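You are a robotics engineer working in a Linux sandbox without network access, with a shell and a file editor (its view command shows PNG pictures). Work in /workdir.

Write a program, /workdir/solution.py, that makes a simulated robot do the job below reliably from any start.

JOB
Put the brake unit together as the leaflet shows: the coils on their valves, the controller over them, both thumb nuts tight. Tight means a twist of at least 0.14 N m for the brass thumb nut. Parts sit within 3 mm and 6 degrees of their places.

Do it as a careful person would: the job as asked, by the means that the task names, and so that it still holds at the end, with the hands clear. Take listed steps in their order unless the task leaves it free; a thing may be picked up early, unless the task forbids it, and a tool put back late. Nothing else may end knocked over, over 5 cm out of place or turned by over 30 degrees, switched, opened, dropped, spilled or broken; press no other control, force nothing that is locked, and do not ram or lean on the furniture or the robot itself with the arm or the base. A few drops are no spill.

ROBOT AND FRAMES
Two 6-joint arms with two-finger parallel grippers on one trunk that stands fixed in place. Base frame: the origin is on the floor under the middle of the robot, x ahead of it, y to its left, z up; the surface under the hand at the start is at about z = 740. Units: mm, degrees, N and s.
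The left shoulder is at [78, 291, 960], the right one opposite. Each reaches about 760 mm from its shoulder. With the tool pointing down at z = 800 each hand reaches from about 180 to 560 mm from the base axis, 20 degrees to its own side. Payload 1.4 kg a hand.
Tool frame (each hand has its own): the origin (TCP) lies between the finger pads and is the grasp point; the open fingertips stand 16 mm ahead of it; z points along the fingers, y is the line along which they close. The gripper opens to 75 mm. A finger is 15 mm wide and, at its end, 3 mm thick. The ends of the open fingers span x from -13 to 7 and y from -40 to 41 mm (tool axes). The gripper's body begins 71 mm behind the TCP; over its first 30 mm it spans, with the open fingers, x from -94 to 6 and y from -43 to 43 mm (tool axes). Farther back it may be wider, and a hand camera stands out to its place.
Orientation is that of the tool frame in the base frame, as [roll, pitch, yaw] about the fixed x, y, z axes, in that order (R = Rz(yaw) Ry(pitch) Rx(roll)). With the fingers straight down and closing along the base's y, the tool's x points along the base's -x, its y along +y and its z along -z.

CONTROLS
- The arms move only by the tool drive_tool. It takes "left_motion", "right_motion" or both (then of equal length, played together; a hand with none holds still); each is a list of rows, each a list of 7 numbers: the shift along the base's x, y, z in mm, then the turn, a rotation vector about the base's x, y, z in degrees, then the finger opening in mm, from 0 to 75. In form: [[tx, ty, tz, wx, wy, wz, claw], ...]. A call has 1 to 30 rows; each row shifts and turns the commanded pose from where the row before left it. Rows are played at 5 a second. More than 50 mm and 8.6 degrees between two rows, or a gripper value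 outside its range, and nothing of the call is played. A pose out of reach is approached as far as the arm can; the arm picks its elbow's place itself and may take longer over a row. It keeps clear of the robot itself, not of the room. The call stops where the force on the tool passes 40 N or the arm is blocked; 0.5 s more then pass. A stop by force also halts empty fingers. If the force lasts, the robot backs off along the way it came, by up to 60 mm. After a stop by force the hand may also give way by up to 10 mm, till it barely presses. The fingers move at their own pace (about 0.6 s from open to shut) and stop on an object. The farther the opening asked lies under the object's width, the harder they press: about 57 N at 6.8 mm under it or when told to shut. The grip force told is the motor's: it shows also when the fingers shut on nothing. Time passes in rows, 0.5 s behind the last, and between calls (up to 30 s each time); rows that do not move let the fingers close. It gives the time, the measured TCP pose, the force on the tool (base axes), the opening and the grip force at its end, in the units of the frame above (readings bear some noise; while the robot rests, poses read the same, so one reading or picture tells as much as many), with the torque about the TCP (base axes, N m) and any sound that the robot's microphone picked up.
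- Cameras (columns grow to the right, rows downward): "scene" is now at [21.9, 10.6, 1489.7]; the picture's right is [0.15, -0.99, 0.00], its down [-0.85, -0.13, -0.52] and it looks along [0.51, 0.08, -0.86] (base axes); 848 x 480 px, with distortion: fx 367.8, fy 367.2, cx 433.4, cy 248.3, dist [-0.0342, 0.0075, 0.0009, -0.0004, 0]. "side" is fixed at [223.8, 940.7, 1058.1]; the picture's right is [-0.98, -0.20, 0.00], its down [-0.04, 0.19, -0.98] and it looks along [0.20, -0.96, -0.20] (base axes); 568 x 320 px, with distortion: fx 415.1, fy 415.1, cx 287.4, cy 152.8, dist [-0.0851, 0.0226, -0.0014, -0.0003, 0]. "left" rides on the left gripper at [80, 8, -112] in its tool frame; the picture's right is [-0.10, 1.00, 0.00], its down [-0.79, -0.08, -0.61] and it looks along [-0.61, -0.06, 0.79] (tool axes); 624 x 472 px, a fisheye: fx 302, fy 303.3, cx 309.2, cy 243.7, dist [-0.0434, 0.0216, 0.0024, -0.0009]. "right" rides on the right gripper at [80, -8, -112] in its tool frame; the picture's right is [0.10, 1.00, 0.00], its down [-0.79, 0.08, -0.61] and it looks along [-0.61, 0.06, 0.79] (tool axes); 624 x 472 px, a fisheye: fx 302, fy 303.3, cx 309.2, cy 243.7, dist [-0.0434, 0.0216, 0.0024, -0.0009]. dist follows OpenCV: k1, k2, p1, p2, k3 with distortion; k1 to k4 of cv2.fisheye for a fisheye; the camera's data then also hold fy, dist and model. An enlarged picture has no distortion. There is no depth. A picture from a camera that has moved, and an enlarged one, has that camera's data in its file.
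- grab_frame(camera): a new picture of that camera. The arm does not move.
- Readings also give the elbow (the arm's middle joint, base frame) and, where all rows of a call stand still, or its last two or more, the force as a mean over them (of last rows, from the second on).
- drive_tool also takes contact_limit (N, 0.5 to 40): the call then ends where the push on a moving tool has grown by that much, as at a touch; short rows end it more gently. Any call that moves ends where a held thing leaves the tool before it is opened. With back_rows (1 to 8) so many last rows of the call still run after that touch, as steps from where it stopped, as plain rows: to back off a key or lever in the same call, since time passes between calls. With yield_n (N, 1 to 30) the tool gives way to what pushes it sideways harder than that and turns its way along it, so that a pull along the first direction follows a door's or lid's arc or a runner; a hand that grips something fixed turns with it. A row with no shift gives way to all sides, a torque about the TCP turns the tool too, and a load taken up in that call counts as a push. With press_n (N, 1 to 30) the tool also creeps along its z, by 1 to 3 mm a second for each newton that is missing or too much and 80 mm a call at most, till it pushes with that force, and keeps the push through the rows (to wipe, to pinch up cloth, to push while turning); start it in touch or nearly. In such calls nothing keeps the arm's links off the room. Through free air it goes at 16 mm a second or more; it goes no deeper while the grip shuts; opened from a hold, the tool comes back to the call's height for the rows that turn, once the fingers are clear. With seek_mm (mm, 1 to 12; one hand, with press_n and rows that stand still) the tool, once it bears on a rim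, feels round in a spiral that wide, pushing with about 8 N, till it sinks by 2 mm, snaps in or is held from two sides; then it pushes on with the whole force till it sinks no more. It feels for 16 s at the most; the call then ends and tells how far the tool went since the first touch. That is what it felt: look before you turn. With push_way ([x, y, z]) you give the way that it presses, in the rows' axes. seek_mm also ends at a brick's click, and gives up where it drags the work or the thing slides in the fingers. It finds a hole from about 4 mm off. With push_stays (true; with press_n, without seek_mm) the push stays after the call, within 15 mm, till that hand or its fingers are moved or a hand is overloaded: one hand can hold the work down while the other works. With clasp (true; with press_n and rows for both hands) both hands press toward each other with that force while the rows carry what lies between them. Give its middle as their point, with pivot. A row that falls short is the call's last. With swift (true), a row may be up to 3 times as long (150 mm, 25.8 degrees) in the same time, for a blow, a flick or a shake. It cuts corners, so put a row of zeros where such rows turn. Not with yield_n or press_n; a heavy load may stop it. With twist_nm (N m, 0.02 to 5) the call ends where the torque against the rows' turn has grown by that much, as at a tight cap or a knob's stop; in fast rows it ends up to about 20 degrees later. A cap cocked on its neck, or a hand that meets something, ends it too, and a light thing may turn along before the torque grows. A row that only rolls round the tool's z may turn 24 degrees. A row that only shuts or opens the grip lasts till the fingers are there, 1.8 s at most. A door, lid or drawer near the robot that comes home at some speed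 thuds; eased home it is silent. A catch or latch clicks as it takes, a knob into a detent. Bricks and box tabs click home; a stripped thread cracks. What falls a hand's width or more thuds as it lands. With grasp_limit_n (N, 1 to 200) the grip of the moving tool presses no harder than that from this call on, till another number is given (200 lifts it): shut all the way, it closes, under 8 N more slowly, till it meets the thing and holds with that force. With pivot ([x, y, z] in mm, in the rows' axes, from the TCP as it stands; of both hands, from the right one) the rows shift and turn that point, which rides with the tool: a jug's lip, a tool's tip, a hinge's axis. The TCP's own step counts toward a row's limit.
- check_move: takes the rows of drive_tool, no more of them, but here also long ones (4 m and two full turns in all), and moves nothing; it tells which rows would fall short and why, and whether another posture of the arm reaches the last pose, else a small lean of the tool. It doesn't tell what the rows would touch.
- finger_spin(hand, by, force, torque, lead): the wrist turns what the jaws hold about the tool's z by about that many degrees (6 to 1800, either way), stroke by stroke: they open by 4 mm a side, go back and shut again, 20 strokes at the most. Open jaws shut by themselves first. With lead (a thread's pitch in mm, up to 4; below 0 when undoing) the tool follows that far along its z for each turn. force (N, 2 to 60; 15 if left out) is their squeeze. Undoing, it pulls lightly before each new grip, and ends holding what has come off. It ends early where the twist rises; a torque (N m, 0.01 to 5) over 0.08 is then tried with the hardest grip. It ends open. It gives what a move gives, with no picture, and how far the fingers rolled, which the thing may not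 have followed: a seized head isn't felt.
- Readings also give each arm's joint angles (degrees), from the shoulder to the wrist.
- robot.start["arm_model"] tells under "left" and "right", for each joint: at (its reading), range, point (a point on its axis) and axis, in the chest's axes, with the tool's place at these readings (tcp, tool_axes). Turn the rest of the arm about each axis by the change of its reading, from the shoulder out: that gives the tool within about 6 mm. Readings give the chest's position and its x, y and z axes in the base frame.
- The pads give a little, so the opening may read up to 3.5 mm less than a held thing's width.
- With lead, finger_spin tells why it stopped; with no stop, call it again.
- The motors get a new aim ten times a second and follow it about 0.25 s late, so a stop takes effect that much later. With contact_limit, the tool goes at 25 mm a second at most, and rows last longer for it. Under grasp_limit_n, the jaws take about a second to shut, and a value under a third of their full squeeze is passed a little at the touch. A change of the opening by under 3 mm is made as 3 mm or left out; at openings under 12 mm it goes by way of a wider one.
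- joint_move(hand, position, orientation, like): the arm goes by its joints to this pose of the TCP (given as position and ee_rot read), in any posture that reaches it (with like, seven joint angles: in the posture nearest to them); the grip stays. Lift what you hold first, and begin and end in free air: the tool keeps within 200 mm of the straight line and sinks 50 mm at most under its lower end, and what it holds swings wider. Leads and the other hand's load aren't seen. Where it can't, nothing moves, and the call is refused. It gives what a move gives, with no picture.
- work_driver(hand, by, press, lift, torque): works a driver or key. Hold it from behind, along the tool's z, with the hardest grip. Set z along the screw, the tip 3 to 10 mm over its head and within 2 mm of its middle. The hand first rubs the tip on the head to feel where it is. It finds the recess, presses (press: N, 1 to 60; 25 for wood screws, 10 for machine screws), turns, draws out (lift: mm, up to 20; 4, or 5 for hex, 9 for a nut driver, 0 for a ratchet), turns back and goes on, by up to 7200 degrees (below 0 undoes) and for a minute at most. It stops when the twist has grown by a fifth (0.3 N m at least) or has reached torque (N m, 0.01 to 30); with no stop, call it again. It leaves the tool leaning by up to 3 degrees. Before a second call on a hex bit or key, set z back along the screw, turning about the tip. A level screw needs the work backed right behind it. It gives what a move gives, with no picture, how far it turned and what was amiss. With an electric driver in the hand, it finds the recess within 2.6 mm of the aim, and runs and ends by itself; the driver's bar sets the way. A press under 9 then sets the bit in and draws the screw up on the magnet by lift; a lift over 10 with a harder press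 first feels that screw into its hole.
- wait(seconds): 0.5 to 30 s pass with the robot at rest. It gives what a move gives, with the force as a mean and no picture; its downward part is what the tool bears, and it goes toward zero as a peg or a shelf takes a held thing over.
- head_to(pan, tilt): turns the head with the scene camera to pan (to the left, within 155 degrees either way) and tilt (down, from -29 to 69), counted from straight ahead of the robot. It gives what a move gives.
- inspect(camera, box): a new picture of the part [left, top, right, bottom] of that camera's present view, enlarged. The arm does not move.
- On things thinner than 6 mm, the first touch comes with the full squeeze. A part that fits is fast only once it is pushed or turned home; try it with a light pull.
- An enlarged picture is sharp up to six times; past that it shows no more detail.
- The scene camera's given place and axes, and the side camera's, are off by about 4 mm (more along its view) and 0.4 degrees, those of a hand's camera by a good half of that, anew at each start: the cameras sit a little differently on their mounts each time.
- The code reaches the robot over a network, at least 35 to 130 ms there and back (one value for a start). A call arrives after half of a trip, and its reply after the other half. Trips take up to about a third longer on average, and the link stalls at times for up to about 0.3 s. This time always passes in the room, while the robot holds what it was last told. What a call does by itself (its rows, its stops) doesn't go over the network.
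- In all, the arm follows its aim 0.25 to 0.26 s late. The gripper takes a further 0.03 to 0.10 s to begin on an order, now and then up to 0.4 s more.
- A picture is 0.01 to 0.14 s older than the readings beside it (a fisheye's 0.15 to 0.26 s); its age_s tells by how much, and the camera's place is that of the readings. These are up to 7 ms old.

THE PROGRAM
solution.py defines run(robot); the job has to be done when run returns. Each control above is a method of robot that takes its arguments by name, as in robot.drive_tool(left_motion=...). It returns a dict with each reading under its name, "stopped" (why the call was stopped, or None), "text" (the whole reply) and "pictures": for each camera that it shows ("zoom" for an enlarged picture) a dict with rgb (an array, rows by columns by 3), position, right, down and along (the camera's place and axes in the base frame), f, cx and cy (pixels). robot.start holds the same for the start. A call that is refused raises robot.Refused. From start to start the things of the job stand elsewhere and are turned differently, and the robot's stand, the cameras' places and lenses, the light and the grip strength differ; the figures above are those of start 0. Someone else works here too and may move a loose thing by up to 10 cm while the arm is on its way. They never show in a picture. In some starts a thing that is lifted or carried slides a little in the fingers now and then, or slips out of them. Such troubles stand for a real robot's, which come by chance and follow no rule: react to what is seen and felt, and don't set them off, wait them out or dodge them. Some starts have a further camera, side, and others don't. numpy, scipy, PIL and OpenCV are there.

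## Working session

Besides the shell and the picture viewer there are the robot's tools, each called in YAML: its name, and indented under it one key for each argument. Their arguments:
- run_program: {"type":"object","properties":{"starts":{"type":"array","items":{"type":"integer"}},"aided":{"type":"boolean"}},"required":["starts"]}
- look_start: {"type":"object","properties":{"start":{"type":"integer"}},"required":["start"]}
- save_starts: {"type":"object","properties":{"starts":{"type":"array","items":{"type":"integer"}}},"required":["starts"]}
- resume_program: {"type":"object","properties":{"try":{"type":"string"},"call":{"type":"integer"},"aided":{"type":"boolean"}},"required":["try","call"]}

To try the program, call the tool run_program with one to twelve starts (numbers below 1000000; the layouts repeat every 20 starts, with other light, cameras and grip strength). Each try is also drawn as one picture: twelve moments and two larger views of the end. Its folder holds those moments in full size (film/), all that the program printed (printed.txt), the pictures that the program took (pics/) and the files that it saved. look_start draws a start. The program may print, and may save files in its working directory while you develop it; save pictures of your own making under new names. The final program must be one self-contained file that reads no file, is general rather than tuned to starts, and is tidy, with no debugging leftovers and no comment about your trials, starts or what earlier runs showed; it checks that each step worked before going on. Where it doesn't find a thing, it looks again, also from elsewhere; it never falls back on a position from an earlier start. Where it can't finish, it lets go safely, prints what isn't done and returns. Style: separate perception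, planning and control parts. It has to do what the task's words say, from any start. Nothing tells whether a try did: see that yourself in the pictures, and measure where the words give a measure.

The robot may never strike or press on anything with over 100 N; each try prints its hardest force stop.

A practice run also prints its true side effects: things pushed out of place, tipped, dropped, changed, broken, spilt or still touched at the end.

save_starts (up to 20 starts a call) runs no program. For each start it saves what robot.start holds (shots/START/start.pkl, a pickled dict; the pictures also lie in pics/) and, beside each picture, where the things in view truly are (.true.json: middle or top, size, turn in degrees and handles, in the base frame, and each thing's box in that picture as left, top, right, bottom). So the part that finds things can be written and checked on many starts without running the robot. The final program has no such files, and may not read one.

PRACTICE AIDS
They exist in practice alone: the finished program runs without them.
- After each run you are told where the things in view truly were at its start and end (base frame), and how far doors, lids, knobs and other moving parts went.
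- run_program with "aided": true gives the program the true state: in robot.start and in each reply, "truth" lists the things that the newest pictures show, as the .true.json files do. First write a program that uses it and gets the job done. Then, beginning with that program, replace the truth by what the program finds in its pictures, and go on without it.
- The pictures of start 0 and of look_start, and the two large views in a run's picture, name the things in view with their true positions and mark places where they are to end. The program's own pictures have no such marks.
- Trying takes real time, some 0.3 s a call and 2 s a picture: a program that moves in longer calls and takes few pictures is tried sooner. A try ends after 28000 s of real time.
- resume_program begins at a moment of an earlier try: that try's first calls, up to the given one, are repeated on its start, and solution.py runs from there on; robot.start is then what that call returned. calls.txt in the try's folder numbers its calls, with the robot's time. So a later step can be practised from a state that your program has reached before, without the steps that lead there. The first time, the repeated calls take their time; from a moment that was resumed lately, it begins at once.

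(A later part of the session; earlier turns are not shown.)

```bash
cd /workdir; cat src/10_geometry* src/20_kit* src/30_vision*
```

```text
"""Assembles the brake unit: six coils, the controller and two thumb nuts.

The arms' readings are too coarse for this job, so every fine move is guided by
a hand camera: solid models of the parts are fitted to its pictures, and the
hand is moved by the difference between what is seen and what is wanted.

Poses are 4 x 4 matrices. Units are mm, degrees, N and N m.
"""
from contextlib import suppress
from dataclasses import dataclass, replace
from functools import cached_property, lru_cache, partial
from itertools import islice, product
from operator import attrgetter

import cv2
import numpy as np
from scipy.spatial import ConvexHull
from scipy.spatial.transform import Rotation


class Trouble(Exception):
    """A step did not go as planned."""


# =============================================================================
# Geometry
# =============================================================================

X, Y, Z = np.eye(3)


def unit(vector):
    return vector / (np.linalg.norm(vector, axis=-1, keepdims=True) + 1e-12)


def angle_between(a, b):
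    return float(np.degrees(np.arccos(np.clip(unit(a) @ unit(b), -1, 1))))


def heading(vector):
    return float(np.degrees(np.arctan2(vector[1], vector[0])))


def turn(axis, degrees=1.0):
    """The rotation matrix of the rotation vector axis * degrees."""
    return cv2.Rodrigues(np.radians(np.asarray(axis, float) * degrees))[0]


def turn_vector(rotation):
    return Rotation.from_matrix(rotation).as_rotvec(degrees=True)


def turn_onto(a, b):
    """The least rotation that takes direction a to direction b."""
    axis = np.cross(unit(a), unit(b))
    if np.linalg.norm(axis) < 1e-6:
        axis = np.cross(a, X if abs(unit(a)[0]) < 0.9 else Y)
    return turn(unit(axis), angle_between(a, b))


def frame(position=(0, 0, 0), rotation=np.eye(3)):
    pose = np.eye(4)
    pose[:3, :3], pose[:3, 3] = rotation, position
    return pose


def inverse(pose):
    return frame(-pose[:3, :3].T @ pose[:3, 3], pose[:3, :3].T)


def place_of(pose):
    return pose[:3, 3].copy()


def axis_of(pose):
    return pose[:3, 2].copy()


def distance(a, b):
    return float(np.linalg.norm(a[:3, 3] - b[:3, 3]))


def carried(pose, points):
    """Points given in the frame of the pose, in the frame that holds the pose."""
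    return np.asarray(points, float) @ pose[:3, :3].T + pose[:3, 3]


def shifted(pose, shift):
    return frame(shift) @ pose


def raised(pose, rise):
    return shifted(pose, rise * Z)


def spun(pose, degrees):
    """The pose turned about its own z axis."""
    return pose @ frame(rotation=turn(Z, degrees))


def swing_between(a, b):
    """The rotation vector that takes pose a's axes to pose b's."""
    return turn_vector(b[:3, :3] @ a[:3, :3].T)


def blend(a, b, share):
    """The pose that lies this share of the straight way from a to b."""
    return frame(place_of(a) + share * (place_of(b) - place_of(a)), turn(swing_between(a, b), share) @ a[:3, :3])


def line_points(a, b, step):
    count = max(1, int(np.linalg.norm(b - a) / step))
    return a + np.outer((np.arange(count) + 0.5) / count, b - a), np.tile(unit(b - a), (count, 1))


class Hull:
    """A convex solid, given by its corners."""

    def __init__(self, corners, colour=None):
        self.corners, self.colour = np.array(corners, float), colour
        hull = ConvexHull(self.corners)
        self.planes = np.unique(hull.equations.round(6), axis=0)
        self.facets = self.corners[hull.simplices]

    def hit(self, origin, rays):
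        """How far each ray goes before it enters the solid."""
        height = self.planes[:, :3] @ origin + self.planes[:, 3]
        rate = rays @ self.planes[:, :3].T + 1e-12
        reach = -height / rate
        enter = np.where(rate < 0, reach, -np.inf).max(axis=1)
        leave = np.where(rate > 0, reach, np.inf).min(axis=1)
        return np.where((enter < leave) & (enter > 0), enter, np.inf)

    def clearance(self, points):
        return (points @ self.planes[:, :3].T + self.planes[:, 3]).max(axis=1)

    def skin(self, step):
        """Points that cover the surface."""
        patches = []
        for a, b, c in self.facets:
            count = int(np.ceil(max(map(np.linalg.norm, (b - a, c - a, c - b))) / step * 1.5))
            u, v = (g.ravel() / count for g in np.mgrid[:count + 1, :count + 1])
            patches.append((a + np.outer(u, b - a) + np.outer(v, c - a))[u + v < 1.0001])
        points = np.vstack(patches)
        _, first = np.unique(np.floor(points / step), axis=0, return_index=True)
        return np.vstack([self.corners, points[first]])


class Box(Hull):
    def __init__(self, xs, ys, zs, colour=None, sharp=True):
        super().__init__([(x, y, z) for x in xs for y in ys for z in zs], colour)
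        self.sharp = sharp

    def moved(self, pose):
        """The box shifted by a pose that doesn't turn it."""
        corners = carried(pose, self.corners)
        return Box(*zip(corners[0], corners[-1]), self.colour, self.sharp)

    def edges(self, eye, step):
        """Points on the edges, and the edges' directions there."""
        pairs = [(i, i | bit) for i in range(8) for bit in (1, 2, 4) if not i & bit]
        return [line_points(self.corners[i], self.corners[j], step) for i, j in pairs
                if self.sharp and np.linalg.norm(self.corners[i] - self.corners[j]) > 1]


class Round:
    """A cylinder along the z axis of the frame `at`."""

    def __init__(self, radius, zs, colour=None, at=np.eye(4), rims=(0, 1), sides=True):
        self.radius, self.zs, self.colour = radius, zs, colour
        self.at, self.back, self.rims, self.sides = at, inverse(at), rims, sides
        self.corners = carried(at, [(x, y, z) for x in (-radius, radius)
                                    for y in (-radius, radius) for z in zs])

    def hit(self, origin, rays):
        origin, rays = carried(self.back, origin), rays @ self.at[:3, :3] + 1e-12
        a = (rays[:, :2] ** 2).sum(axis=1)
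        b = rays[:, :2] @ origin[:2]
        square = b * b - a * (origin[:2] @ origin[:2] - self.radius ** 2)
        root = np.sqrt(np.maximum(square, 0))
        low, high = ((z - origin[2]) / rays[:, 2] for z in self.zs)
        enter = np.maximum((-b - root) / a, np.minimum(low, high))
        leave = np.minimum((-b + root) / a, np.maximum(low, high))
        return np.where((square > 0) & (enter < leave) & (enter > 0), enter, np.inf)

    def clearance(self, points):
        x, y, z = carried(self.back, points).T
        return np.maximum(np.hypot(x, y) - self.radius, np.maximum(self.zs[0] - z, z - self.zs[1]))

    def moved(self, pose):
        return Round(self.radius, self.zs, self.colour, pose @ self.at, self.rims, self.sides)

    def hull(self):
        ring = [turn(Z, angle) @ X * self.radius for angle in range(0, 360, 30)]
        return Hull(carried(self.at, [point + z * Z for point in ring for z in self.zs]))

    def edges(self, eye, step):
        """Points on the rims and on the outline as seen from the eye, and their directions."""
        angles = np.linspace(0, 2 * np.pi, max(10, int(2 * np.pi * self.radius / step)), endpoint=False)
        ring = np.column_stack([np.cos(angles), np.sin(angles), 0 * angles])
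        eye = carried(self.back, eye)
        off_axis = np.hypot(*eye[:2])
        if np.ptp(self.zs) < 0.04 and abs(eye[2] - self.zs[0]) < 0.3 * off_axis:
            return []  # a flat mark that is seen edge-on tells nothing
        found = [(ring * self.radius + self.zs[end] * Z, np.cross(Z, ring)) for end in self.rims]
        if self.sides and off_axis > 1.5 * self.radius:
            for sign in (-1, 1):
                spread = sign * np.degrees(np.arccos(self.radius / off_axis))
                foot = turn(Z, heading(eye) + spread) @ X * self.radius
                found.append(line_points(foot + self.zs[0] * Z, foot + self.zs[1] * Z, step))
        return [(carried(self.at, points), ways @ self.at[:3, :3].T) for points, ways in found]


def disc(radius, z, colour=None, at=np.eye(4), facing=1):
    """A flat round mark on a face at height z that looks up (facing 1) or down (-1)."""
    return Round(radius, sorted((z, z + 0.03 * facing)), colour, at, rims=(0,), sides=False)


@dataclass(eq=False)
class Body:
    """Solids at a pose."""
    solids: list
    pose: np.ndarray

    def hit(self, origin, rays):
        """For each ray, the distance to the first solid and that solid's number (-1: none)."""
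        origin, rays = carried(inverse(self.pose), origin), rays @ self.pose[:3, :3]
        reaches = np.array([solid.hit(origin, rays) for solid in self.solids])
        nearest = reaches.min(axis=0)
        return nearest, np.where(np.isfinite(nearest), reaches.argmin(axis=0), -1)

    @cached_property
    def bounds(self):
        corners = carried(self.pose, np.vstack([solid.corners for solid in self.solids]))
        return corners.min(axis=0), corners.max(axis=0)

    def clearance(self, points, horizon):
        """How far each point is from the body, up to the horizon; below zero inside it."""
        low, high = self.bounds
        near = ((points > low - horizon) & (points < high + horizon)).all(axis=1)
        result = np.full(len(points), float(horizon))
        if near.any():
            local = carried(inverse(self.pose), points[near])
            gaps = np.min([solid.clearance(local) for solid in self.solids], axis=0)
            result[near] = np.minimum(gaps, horizon)
        return result


def size_of(solids):
    return float(np.linalg.norm(np.ptp(np.vstack([solid.corners for solid in solids]), axis=0)))


# =============================================================================
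# Shapes of the kit and of the hands
# =============================================================================

# The block's frame lies in the middle of its top face, with x toward its motor.
# As the leaflet shows, the yellow coils go on the row by the motor.
BLOCK_HEIGHT, BOARD_THICKNESS = 46.0, 8.0
VALVE_HEIGHT, STUD_HEIGHT = 25.0, 41.0
VALVES = {'yellow': [(20, y) for y in (0, -30, 30)], 'blue': [(-20, y) for y in (0, -30, 30)]}
STUDS = [(33, 52), (-25, -52)]
PEGS = [(x, y) for x in (53, -7) for y in (130, 180, 230)] + [(-64, -158), (-64, -218)]
COIL_HEIGHT, NUT_HEIGHT, CONTROLLER_HEIGHT, CONNECTOR_HEIGHT = 22.0, 14.0, 32.0, 17.0


def stud_solids(x, y):
    at = frame((x, y, 0))
    return [Round(2.9, (0, STUD_HEIGHT - 1), None, at, rims=(0,)),
            Round(2.0, (STUD_HEIGHT - 1, STUD_HEIGHT), None, at, rims=(1,), sides=False)]


def cradle_solids():
    """The corner pieces that hold the block, and the board close by."""
    solids = [Box((-68, 68), (-84, 84), (-BLOCK_HEIGHT - 1, -BLOCK_HEIGHT), 'board', sharp=False)]
    for x, y in product((-1, 1), repeat=2):
        solids += [Box((x * 30.6, x * 53.4), (y * 62.7, y * 69.3), (-45.5, -37.3), 'metal'),
                   Box((x * 46.6, x * 53.4), (y * 46.6, y * 62.0), (-45.5, -37.3), 'metal')]
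    return solids


def block_solids():
    forward = turn(Y, 90)
    solids = [Box((-45.4, 45.4), (-61.5, 61.5), (-0.4, 0), 'metal'),
              Box((-45.4, 45.4), (-61.5, 61.5), (-BLOCK_HEIGHT, -0.5), sharp=False),
              Round(20.6, (48, 96), 'black', frame((0, 0, -22.5), forward), rims=(1,))]
    solids += [Round(6.45, (-49.2, -45), 'red', frame((0, y, -17), forward)) for y in (-33, -11, 11, 33)]
    for x, y in VALVES['yellow'] + VALVES['blue']:
        at = frame((x, y, 0))
        solids += [disc(6.5, 0, None, at), Round(4, (0, 22.5), None, at, rims=()),
                   Round(2.2, (22.5, VALVE_HEIGHT), None, at, rims=(1,), sides=False)]
    return solids + [solid for x, y in STUDS for solid in stud_solids(x, y)] + cradle_solids()


def board_solids():
    top = -BLOCK_HEIGHT
    pegs = [Round(3.5, (top, top + 9), 'grey', frame((x, y, 0))) for x, y in PEGS]
    return [Box((-99, 121), (-280, 280), (top - 20, top), 'board')] + pegs


def coil_solids(colour):
    """The frame lies in the middle; z points to the thick flange with the rings."""
    top = COIL_HEIGHT / 2
    rings = [disc(radius, top + 0.03 * i, material) for i, (radius, material) in enumerate(
        [(8.33, 'ring'), (7.33, colour), (6.33, 'ring'), (5.33, colour), (4.42, None)])]
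    return [Round(11, (5, top), colour), Round(11, (-top, -8), colour), Round(11.15, (-8, 5), 'copper'),
            disc(5.6, -top, facing=-1)] + rings


def nut_solids():
    """The frame lies in the middle; the collar is underneath."""
    top, waist = NUT_HEIGHT / 2, -3
    return [Round(12.42, (top - 0.05, top), 'brass', rims=(1,), sides=False),
            Round(12.42, (waist + 0.05, top - 0.05), 'brass side', rims=()),
            Round(12.42, (waist, waist + 0.05), 'brass', rims=(0,), sides=False),
            Round(6.5, (-top, waist), 'brass', rims=(0,)),
            disc(3.3, top), disc(4.2, -top, facing=-1)]


def controller_solids():
    """The frame lies in the middle of the lid; once fitted, its axes are the block's."""
    top = CONNECTOR_HEIGHT
    return [Box((-46, 46), (-62, 62), (-CONTROLLER_HEIGHT, 0), 'black'),
            Box((-12, 12), (-22, 22), (0, top), 'black'),
            Box((-9, 9), (-19, 19), (top, top + 0.05), 'black'),
            Box((-40, -23), (-7, 51), (0, 0.05), 'white'),
            Box((-7, 7), (-26, -21), (3.5, 14.5), 'latch')
            ] + [disc(3.5, 0, None, frame((x, y, 0))) for x, y in STUDS]


BLOCK, BOARD = block_solids(), board_solids()
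SHAPES = {'yellow': coil_solids('yellow'), 'blue': coil_solids('blue'),
          'nut': nut_solids(), 'controller': controller_solids()}
COILS, ROUND_PARTS = ('yellow', 'blue'), ('yellow', 'blue', 'nut')
NAMES = {'yellow': 'yellow coil', 'blue': 'blue coil', 'nut': 'thumb nut', 'controller': 'controller'}


@dataclass(eq=False)
class Part:
    kind: str
    pose: np.ndarray

    @property
    def body(self):
        return Body(SHAPES[self.kind], self.pose)

    def twins(self, eye):
        """The other poses that give a round part the same outline: end for end, and leaning the other way."""
        if self.kind not in ROUND_PARTS:
            return []
        middle = frame((0, 0, 2 if self.kind == 'nut' else -1.5))
        place, axis = place_of(self.pose @ middle), axis_of(self.pose)
        sight = unit(place - eye)
        mirrored = 2 * (axis @ sight) * sight - axis
        return [frame(place, turn_onto(axis, way) @ self.pose[:3, :3]) @ inverse(middle)
                for way in (-axis, mirrored, -mirrored)]

    def on(self, block):
        return Part(self.kind, block @ self.pose)


# The parts' places in the block's frame, in the leaflet's order.
CONTROLLER_SEAT = Part('controller', frame((0, 0, CONTROLLER_HEIGHT)))
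COIL_SEATS = [Part(kind, frame((x, y, COIL_HEIGHT / 2))) for kind in COILS for x, y in VALVES[kind]]
NUT_SEATS = [Part('nut', frame((x, y, CONTROLLER_HEIGHT + NUT_HEIGHT / 2))) for x, y in STUDS]
SEATS = COIL_SEATS + [CONTROLLER_SEAT] + NUT_SEATS


def landmark_solids(filled):
    """What the seats are found by, in the block's frame: the controller once it is on, or else the block."""
< truncated lines 371-452 >
...ros(4))
    if lens.get('model') == 'fisheye':
        r = np.arctan2(off_axis, z)
        r = r * (1 + k[0] * r ** 2 + k[1] * r ** 4 + k[2] * r ** 6 + k[3] * r ** 8)
    else:
        r = np.minimum(off_axis / np.maximum(z, 1e-3), 2.0)
        r = r * (1 + k[0] * r ** 2 + k[1] * r ** 4)
    return np.column_stack([lens['f'] * r * x / off_axis + lens['cx'],
                            lens.get('fy', lens['f']) * r * y / off_axis + lens['cy']])


class View:
    """An enlarged picture, the camera's pose, and the bodies known to block the sight."""

    def __init__(self, picture, pose, gains, blockers=()):
        self.rgb = picture['rgb'].astype(np.float32) * np.float32(gains)
        self.burnt = picture['rgb'].max(axis=2) > BURNT_OUT
        self.f, self.centre = picture['f'], np.array([picture['cx'], picture['cy']])
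        self.pose, self.blockers = pose, list(blockers)
        self.height, self.width = self.rgb.shape[:2]

    @property
    def eye(self):
        return place_of(self.pose)

    @cached_property
    def smooth(self):
        return cv2.GaussianBlur(self.rgb, (0, 0), 0.8)

    @cached_property
    def evidence(self):
        return material_evidence(self.smooth, self.burnt)

    @cached_property
    def blocked(self):
        return self.outlines(self.blockers)

    def outlines(self, bodies):
        """Marks the pixels in which these bodies, or their close surroundings, may show."""
        mask = np.zeros((self.height, self.width), np.uint8)
        for body in bodies:
            for solid in body.solids:
                outline = cv2.convexHull(np.int32(self.pixels(carried(body.pose, solid.corners))))
                cv2.fillConvexPoly(mask, outline, 1)
                cv2.polylines(mask, [outline], True, 1, 1 + int(self.f * 0.012))
        return mask

    def pixels(self, points):
        local = carried(inverse(self.pose), points)
        return self.f * local[..., :2] / np.maximum(local[..., 2:], 5.0) + self.centre

    def rays(self, pixels):
        flat = (np.asarray(pixels, float) - self.centre) / self.f
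        return unit(np.concatenate([flat, np.ones_like(flat[..., :1])], axis=-1)) @ self.pose[:3, :3].T

    def on_level(self, pixels, z):
        rays = self.rays(pixels)
        return self.eye + rays * (z - self.eye[2]) / rays[..., 2:]

    def scale(self, point):
        """Pixels per mm at a point."""
        return self.f / max(carried(inverse(self.pose), point)[2], 20.0)

    def shows(self, pixels, margin=3):
        x, y = np.moveaxis(np.int32(np.clip(pixels, -1e4, 1e4)), -1, 0)
        inside = (x >= margin) & (x < self.width - margin) & (y >= margin) & (y < self.height - margin)
        return inside & (self.blocked[y.clip(0, self.height - 1), x.clip(0, self.width - 1)] == 0)


def sampled(image, pixels):
    pixels = np.float32(pixels)
    return cv2.remap(image, pixels[..., 0], pixels[..., 1], cv2.INTER_LINEAR, borderMode=cv2.BORDER_REPLICATE)


def painted(view, body, cells, others=()):
    """The body as the camera would see it: a grid of pixels, a solid for each, and the middle of what shows."""
    low, high = body.bounds
    corners = view.pixels([(x, y, z) for x in (low[0], high[0]) for y in (low[1], high[1])
                           for z in (low[2], high[2])])
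    (left, top), (right, bottom) = corners.min(axis=0), corners.max(axis=0)
    left, top = max(left, -view.width), max(top, -view.height)
    right, bottom = min(right, 2 * view.width), min(bottom, 2 * view.height)
    grid = np.stack(np.meshgrid(np.arange(left, max(right, left + cells), cells),
                                np.arange(top, max(bottom, top + cells), cells)), axis=-1)
    rays = view.rays(grid.reshape(-1, 2))
    reach, numbers = body.hit(view.eye, rays)
    for other in others:
        numbers[other.hit(view.eye, rays)[0] < reach] = -1
    shown = numbers >= 0
    middle = view.eye + reach[shown] @ rays[shown] / shown.sum() if shown.any() else place_of(body.pose)
    return grid, numbers.reshape(grid.shape[:2]), middle


def colour_match(view, body, others=()):
    """The evidence for the body's colours: its sum (in mm squared), and its mean over what shows."""
    size = size_of(body.solids)
    scale = view.scale(place_of(body.pose))
    step = max(1.0, size * scale / 110)
    grid, numbers, _ = painted(view, body, step, others)
    shown, total, count = view.shows(grid), 0.0, 0
    for number, solid in enumerate(body.solids):
        where = shown & (numbers == number)
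        if solid.colour and where.any():
            x, y = np.int32(grid[where] + 0.5).T
            total += view.evidence[solid.colour][y, x].sum()
            count += len(x)
    return total * (step / scale) ** 2, total / max(count, 1)


def colour_search(view, solids, poses, reach, others=()):
    """Slides each pose across the picture, by `reach` mm at most, to where the colours fit best.

    Returns (score, pose) pairs, the best first.
    """
    size = size_of(solids)
    scale = view.scale(place_of(poses[0]))
    cell = max(1.0, scale * max(size / 90, 0.9))
    span = int(np.ceil(reach * scale / cell))
    maps = {colour: cv2.blur(view.evidence[colour] * (view.blocked == 0), (int(cell) | 1,) * 2)
            for colour in {solid.colour for solid in solids} - {None}}
    results = []
    for pose in poses:
        grid, numbers, middle = painted(view, Body(solids, pose), cell, others)
        corner = grid[0, 0] - span * cell
        window = np.array([[cell, 0, corner[0]], [0, cell, corner[1]]])
        extent = (grid.shape[1] + 2 * span, grid.shape[0] + 2 * span)
        scores = np.zeros((2 * span + 1, 2 * span + 1), np.float32)
        for colour, image in maps.items():
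            stencil = np.isin(numbers, [i for i, solid in enumerate(solids) if solid.colour == colour])
            if stencil.any():
                patch = cv2.warpAffine(image, window, extent, flags=cv2.INTER_LINEAR | cv2.WARP_INVERSE_MAP)
                scores += cv2.matchTemplate(patch, np.float32(stencil), cv2.TM_CCORR)
        row, column = np.unravel_index(scores.argmax(), scores.shape)
        ray = view.rays(view.pixels(middle) + cell * (np.array([column, row]) - span))
        shift = view.eye + ray * np.linalg.norm(middle - view.eye) - middle
        results.append((float(scores.max()) * (cell / view.scale(middle)) ** 2, shifted(pose, shift)))
    return sorted(results, key=lambda result: -result[0])


def open_edges(eye, body, step, others):
    """Points on the body's edges that nothing hides from the eye, and the edges' directions there."""
    pieces = [piece for solid in body.solids for piece in solid.edges(carried(inverse(body.pose), eye), step)]
    points = carried(body.pose, np.vstack([piece[0] for piece in pieces]))
    ways = np.vstack([piece[1] for piece in pieces]) @ body.pose[:3, :3].T
    for cover in (*others, body):
        keep = cover.hit(eye, unit(points - eye))[0] > np.linalg.norm(points - eye, axis=1) - 0.6
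        points, ways = points[keep], ways[keep]
    return points, ways


def visible_edges(view, body, step, others):
    """Points on the body's edges that the picture should show, their pixels, and their normals there."""
    points, ways = open_edges(view.eye, body, step, others)
    pixels = view.pixels(points)
    along, keep = unit(view.pixels(points + 0.1 * ways) - pixels), view.shows(pixels)
    return points[keep], pixels[keep], (along @ [[0, -1], [1, 0]])[keep]


def find_edges(view, body, pixels, strides, span):
    """Looks across each edge, `span` strides to either side, for the best match: its offset and strength."""
    offsets = np.arange(-span - 3, span + 4)
    path = pixels[:, None] + offsets[None, :, None] * strides[:, None]
    along = strides[:, None] @ [[0, 1], [-1, 0]]
    profile = sum(sampled(view.smooth, path + side * along) for side in (-1.2, 0, 1.2)) / 3
    change = profile[:, 4:-2] - profile[:, 2:-4]
    shade = change.mean(axis=2, keepdims=True)
    contrast = np.sqrt(shade[..., 0] ** 2 + 3 * ((change - shade) ** 2).mean(axis=2))
    contrast /= profile.mean(axis=(1, 2))[:, None] + 25
    contrast *= view.shows(path[:, 3:-3])
    merit = np.sqrt(contrast) * np.exp(-0.5 * (offsets[3:-3] / (span + 1.0)) ** 2)
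    colours = np.array([solid.colour or '' for solid in body.solids] + [''])
    for side, part in ((-1, slice(0, -6)), (1, slice(6, None))):
        beside = colours[body.hit(view.eye, view.rays(pixels + side * 2.5 * strides))[1]]
        for colour in set(beside) - {''}:
            rows = beside == colour
            merit[rows] *= 0.35 + 0.65 / (1 + np.exp(-1.5 * sampled(view.evidence[colour], path[rows, part])))
    peaks = (contrast[:, 1:-1] >= contrast[:, :-2]) & (contrast[:, 1:-1] > contrast[:, 2:])
    best = (merit[:, 1:-1] * peaks).argmax(axis=1) + 1
    rows = np.arange(len(best))
    before, peak, after = (contrast[rows, best + i] for i in (-1, 0, 1))
    fraction = np.clip(0.5 * (before - after) / (before - 2 * peak + after - 1e-9), -1, 1)
    strength = np.clip((peak - 0.012) / 0.05, 0, 1) * peaks[rows, best - 1]
    return offsets[3:-3][best] + fraction, strength


@dataclass
class Fit:
    pose: np.ndarray
    support: float = 0.0  # the share of the expected edges that was found in place
    colour: float = -3.0  # the mean evidence for the expected colours
    score: float = -1e9  # the summed evidence for them
    doubt: float = np.inf  # how far off the position may be, in mm
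    length: float = 0.0  # of the expected edges, in mm

    @property
    def weight(self):
        """How much of the picture the fit explains: found edges speak for it, and missing ones against it."""
        return (self.support - 0.35) * self.length


def pull_of(view, points, normals):
    """By how much each point moves along its normal in the picture when it is shifted along x, y and z."""
    pixels = view.pixels(points)
    return np.column_stack([((view.pixels(points + 0.01 * axis) - pixels) * normals).sum(axis=1) / 0.01
                            for axis in (X, Y, Z)])


def fit_edges(view, solids, pose, reach, others=(), sway=20.0, rise=50.0):
    """Moves the pose until the model's edges lie on the picture's, which are within `reach` mm.

    It is held to its first tilt by `sway` degrees and to its first height by `rise` mm.
    """
    first, scale = pose, view.scale(place_of(pose))
    size = size_of(solids)
    step = max(2.0 / scale, size / 130)
    widest = max(reach * scale, 3.0)
    is_round = all(isinstance(solid, Round) for solid in solids)
    stiffness = 1 / np.array([50, 50, rise, sway, sway, 20.0]) ** 2
    for span, power in zip(np.int32(np.ceil(np.r_[widest, np.geomspace(widest, 3, 4), 3])), (1, 1, 1, 1, 0.7, 0.5)):
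        body = Body(solids, pose)
        points, pixels, normals = visible_edges(view, body, step, others)
        if len(points) < 20:
            return Fit(pose)
        # Edges near the camera move farther in the picture, so they are looked for in longer strides.
        nearness = np.linalg.norm(pull_of(view, points, normals), axis=1, keepdims=True) / (1.15 * scale)
        stride = np.clip(nearness, 1, 8) ** power
        offsets, strength = find_edges(view, body, pixels, normals * stride, span)
        goals, local = pixels + offsets[:, None] * normals * stride, carried(inverse(pose), points)
        for tolerance in np.maximum(span * np.array([0.7, 0.4, 0.25, 0.2]), 0.7):
            points = carried(pose, local)
            misses = ((goals - view.pixels(points)) * normals / stride).sum(axis=1)
            pull = pull_of(view, points, normals / stride)
            twist = np.radians(np.cross(points - place_of(pose), pull))
            if is_round:
                twist -= np.outer(twist @ axis_of(pose), axis_of(pose))
            jacobian = np.hstack([pull, twist])
            weights = 0.3 * strength / (1 + (misses / tolerance) ** 2) ** 2
            strayed = np.r_[place_of(pose) - place_of(first), turn_vector(pose[:3, :3] @ first[:3, :3].T)]
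            normal_matrix = jacobian.T @ (jacobian * weights[:, None]) + np.diag(stiffness)
            move = np.linalg.solve(normal_matrix, jacobian.T @ (weights * misses) - stiffness * strayed)
            if is_round:
                move[3:] -= (move[3:] @ axis_of(pose)) * axis_of(pose)
            pose = frame(place_of(pose) + move[:3], turn(move[3:]) @ pose[:3, :3])
    support = float(np.mean(strength * np.exp(-0.5 * (misses / max(1.1, 0.15 * scale)) ** 2)))
    score, colour = colour_match(view, Body(solids, pose), others)
    doubt = float(np.sqrt(np.trace(np.linalg.inv(normal_matrix)[:3, :3])))
    return Fit(pose, support if colour > -2 else 0.0, colour, score, doubt, step * len(points))


def neighbours(eye, pose, depth, spin=0, lean=0):
    """Poses that look much like this one: nearer and farther, spun, and leaning."""
    sight = unit(place_of(pose) - eye)
    swings = {(0, 0, 0), (0, 0, spin), (0, 0, -spin), (lean, 0, 0), (-lean, 0, 0), (0, lean, 0), (0, -lean, 0)}
    return [shifted(pose @ frame(rotation=turn(swing)), sight * step)
            for swing in sorted(swings) for step in np.unique(np.linspace(-depth, depth, 5))]


def locate(view, solids, guesses, reach, others=(), enough=0.75):
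    """The best fit near any of the guesses, whose positions may be `reach` mm off.

    Until a fit is good enough, the surroundings of the best one are searched again.
    """
    size = size_of(solids)
    near = 1 + size / 60

    def bettered(best, pose, span=near):
        if best.support > enough:
            return best
        fit = fit_edges(view, solids, pose, span, others)
        if fit.support > 0.2 and (fit.support < enough or span > near):
            fit = fit_edges(view, solids, fit.pose, near, others)
        return max(best, fit, key=attrgetter('support'))

    if size > 100 and reach > 6:
        guesses = [pose for guess in guesses for pose in neighbours(view.eye, guess, reach, spin=4)]
    best = Fit(guesses[0])
    for span in (2 * near, 3 * near, 4 * near):
        for _, pose in colour_search(view, solids, guesses, reach, others)[:4]:
            best = bettered(best, pose)
        best = bettered(best, best.pose, span)
        for way in (X, -X, Y, -Y):
            best = bettered(best, best.pose @ frame(way * span / 2))
        if best.support > enough:
            break
        steps = (10, 4, 4) if size > 100 else (0, 0, 8)
        guesses, reach = neighbours(view.eye, best.pose, *steps), 10
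    return best


def locate_widely(view, solids, guess, reach, others):
    """Like `locate`, but a poor fit leads to a wider search."""
    fit = locate(view, solids, [guess], reach, others)
    for lean in (15, 32) if size_of(solids) < 100 else (0,):
        if fit.support < 0.7:
            wider = locate(view, solids, neighbours(view.eye, guess, 0, lean=lean), reach + 10, others)
            fit = max(fit, wider, key=attrgetter('support'))
    return fit
```

```bash
cd /workdir; sed -n 108,139p src/20_kit.py; sed -n 1,60p src/30_vision.py; cat src/40_cameras.py
```

```text
# The parts' places in the block's frame, in the leaflet's order.
CONTROLLER_SEAT = Part('controller', frame((0, 0, CONTROLLER_HEIGHT)))
COIL_SEATS = [Part(kind, frame((x, y, COIL_HEIGHT / 2))) for kind in COILS for x, y in VALVES[kind]]
NUT_SEATS = [Part('nut', frame((x, y, CONTROLLER_HEIGHT + NUT_HEIGHT / 2))) for x, y in STUDS]
SEATS = COIL_SEATS + [CONTROLLER_SEAT] + NUT_SEATS


def landmark_solids(filled):
    """What the seats are found by, in the block's frame: the controller once it is on, or else the block."""
    covered = CONTROLLER_SEAT in filled
    parts = [seat for seat in filled if not (covered and seat in COIL_SEATS)]
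    return ([] if covered else BLOCK) + [solid.moved(part.pose) for part in parts for solid in SHAPES[part.kind]]


# How far over its place a part meets its valve or studs.
ENTRY = {'yellow': VALVE_HEIGHT, 'blue': VALVE_HEIGHT, 'controller': STUD_HEIGHT,
         'nut': STUD_HEIGHT - CONTROLLER_HEIGHT}

# A finger in the tool frame, as (x, thickness, z) outward from its inner face.
FINGER_TIP, FULL_OPENING = 16.0, 75.0
FINGER = [[(6, 3, FINGER_TIP), (-6, 3, FINGER_TIP), (6, 8, -3), (-25, 7, -3)],
          [(6, 8, -3), (-25, 7, -3), (6, 30, -48), (-70, 20, -48)],
          [(6, 31, -48), (-95, 20, -48), (6, 31, -72), (-95, 20, -72)]]


def finger_solids(opening):
    return [Hull([(x, side * (opening / 2 + y), z) for x, thickness, z in piece for y in (0, thickness)])
            for side in (-1, 1) for piece in FINGER]


# =============================================================================
# Perception: pictures and the fitting of models to them
# =============================================================================

# Per material: its share of a usual picture; the mean of log(red / green), log(blue / green)
# and log(brightness) after white balance; and the lower triangle of their spread.
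MATERIALS = {
    'table': (0.30, (-0.16, -0.16, 4.79), (0.025, 0.00, 0.025, 0.00, 0.01, 0.25)),
    'board': (0.30, (-0.41, 0.33, 4.47), (0.05, -0.02, 0.03, -0.02, 0.01, 0.27)),
    'blue': (0.02, (-0.43, 0.53, 4.40), (0.12, -0.06, 0.05, 0.15, 0.02, 0.28)),
    'shaded blue': (0.02, (-0.46, 0.36, 3.15), (0.07, 0.00, 0.06, 0.00, 0.00, 0.25)),
    'yellow': (0.02, (0.19, -1.19, 4.64), (0.045, -0.16, 0.24, 0.04, 0.09, 0.35)),
    'copper': (0.02, (0.45, -0.55, 3.86), (0.10, -0.12, 0.20, 0.11, -0.06, 0.26)),
    'brass': (0.02, (0.25, -0.84, 4.54), (0.045, -0.04, 0.08, -0.02, 0.16, 0.26)),
    'brass side': (0.02, (-0.02, -0.60, 4.05), (0.13, -0.24, 0.14, 0.14, 0.03, 0.22)),
    'latch': (0.01, (0.29, -1.29, 4.54), (0.045, -0.25, 0.24, -0.14, 0.16, 0.40)),
    'red': (0.01, (0.97, -0.01, 4.12), (0.20, -0.04, 0.12, -0.04, -0.14, 0.27)),
    'black': (0.08, (0.03, -0.05, 3.90), (0.05, -0.02, 0.045, 0.05, -0.02, 0.30)),
    'grey': (0.08, (0.02, -0.05, 5.05), (0.03, -0.01, 0.035, -0.04, 0.09, 0.30)),
    'metal': (0.00, (0.02, -0.05, 4.60), (0.04, -0.01, 0.06, 0.00, 0.00, 0.55)),
    'white': (0.04, (0.03, -0.07, 5.25), (0.03, 0.00, 0.03, -0.02, 0.05, 0.32)),
    'ring': (0.02, (0.05, -0.18, 4.83), (0.10, -0.31, 0.11, 0.03, -0.05, 0.25)),
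}
# How else a material may look, and how often it does.
OTHER_LOOKS = {'blue': ('shaded blue', 0.1), 'brass': ('brass side', 0.04), 'brass side': ('brass', 0.1)}
BURNT_OUT, GLINT = 230, 1.5  # the pixel value at which colours fade, and the evidence for brass there
TABLE_COLOUR = np.array([110.0, 130.0, 110.0])


def colour_features(rgb):
    logs = np.log(rgb + 6.0)
    return np.stack([logs[..., 0] - logs[..., 1], logs[..., 2] - logs[..., 1],
                     np.log(rgb.mean(axis=-1) + 6.0)], axis=-1)


def material_evidence(rgb, burnt):
    """For each material, by how much (a log ratio) each pixel speaks for it."""
    features, likelihoods = colour_features(rgb), {}
    for name, (_, mean, triangle) in MATERIALS.items():
        spread = np.zeros((3, 3))
        spread[np.tril_indices(3)] = triangle
        offsets = (features - np.float32(mean)) @ np.linalg.inv(spread).T.astype(np.float32)
        likelihoods[name] = (1 + (offsets ** 2).sum(axis=-1) / 6) ** -4.5 / abs(np.linalg.det(spread))
    anything = sum(MATERIALS[name][0] * value for name, value in likelihoods.items()) + 0.01
    likelihoods.update({name: likelihoods[name] + share * likelihoods[other]
                        for name, (other, share) in OTHER_LOOKS.items()})
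    evidence = {name: np.clip(np.log(value / anything + 1e-6), -3, 3).astype(np.float32)
                for name, value in likelihoods.items()}
    evidence['brass'][burnt] = evidence['brass'][burnt].clip(GLINT)
    return evidence


def camera_pose(picture):
    axes = np.column_stack([picture['right'], picture['down'], picture['along']])
    return frame(picture['position'], Rotation.from_matrix(axes).as_matrix())


def lens_pixels(lens, points):
    """Where points of the camera's frame fall in its plain, distorted picture."""
    x, y, z = np.atleast_2d(points).T
class Camera:
    """One of the robot's cameras, with its colours balanced on the table in front of the robot."""

    def __init__(self, robot, name, table_points):
        self.robot, self.name = robot, name
        self.lens = robot.grab_frame(camera=name)['pictures'][name]
        self.pose = camera_pose(self.lens)
        self.size = np.array(self.lens['rgb'].shape[1::-1])
        pixels = lens_pixels(self.lens, carried(inverse(self.pose), table_points))
        x, y = np.int32(pixels[((pixels > 0) & (pixels < self.size - 1)).all(axis=1)]).T
        self.gains = TABLE_COLOUR / np.median(self.lens['rgb'][y, x] + 1.0, axis=0)

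    def view(self, points, blockers=(), correction=np.eye(4)):
        """An enlarged picture that shows the points, as far as they are in sight."""
        pixels = lens_pixels(self.lens, carried(inverse(self.pose), points)).clip(0, self.size)
        low, high = pixels.min(axis=0), pixels.max(axis=0)
        half = np.clip((high - low) / 2, self.size / 12, self.size * 0.45)
        if self.lens.get('model') == 'fisheye':
            half = np.full(2, min(half.max(), self.size.min() * 0.45))
        middle = np.clip((low + high) / 2, half, self.size - half - 1)
        box = [int(value) for value in (*(middle - half), *(middle + half))]
        picture = self.robot.inspect(camera=self.name, box=box)['pictures']['zoom']
        return View(picture, correction @ camera_pose(picture), self.gains, blockers)


def around(points, radius):
    return np.vstack([points + radius * way for way in (X, -X, Y, -Y, Z, -Z)])


def table_patch(ys):
    """Points of the bare table just ahead of the robot."""
    return np.array([(x, y, 740) for x in range(230, 380, 10) for y in range(*ys, 10)], float)


def fingertip_ray(view, backdrop, expected):
    """The line of sight to a fingertip: the topmost patch that is darker than with the finger elsewhere."""
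    darker = np.uint8(view.smooth.mean(axis=2) < 0.62 * backdrop.smooth.mean(axis=2))
    pixels = np.argwhere(cv2.morphologyEx(darker, cv2.MORPH_OPEN, np.ones((3, 3))))[:, ::-1]
    scale = view.scale(expected)
    pixels = pixels[(np.abs(pixels - view.pixels(expected)) < 9 * scale).all(axis=1)]
    return view.rays(pixels[:int(6 * scale ** 2)].mean(axis=0) if len(pixels) else view.pixels(expected))


def mount_error(tool, views, gaps):
    """How far a hand's camera is from its given place, in the tool frame, told by the fingertips at two openings."""
    rows, misses = [], []
    for (view, backdrop, gap), side in product(zip(views, views[::-1], gaps), (-1, 1)):
        tip = carried(tool, [5.5, side * (gap / 2 + 1.5), FINGER_TIP - 1])
        ray = fingertip_ray(view, backdrop, tip)
        across = np.eye(3) - np.outer(ray, ray)
        rows.append(across @ tool[:3, :3])
        misses.append(across @ (tip - view.eye))
    solutions = []
    for spare in range(4):
        matrix, wanted = np.vstack(np.delete(rows, spare, 0)), np.delete(misses, spare, 0).ravel()
        shift = np.linalg.lstsq(matrix, wanted, rcond=None)[0]
        solutions.append((np.abs(matrix @ shift - wanted).max(), shift))
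    residue, shift = min(solutions, key=lambda solution: solution[0])
    return shift if residue < 0.6 and np.linalg.norm(shift) < 12 else np.zeros(3)
```

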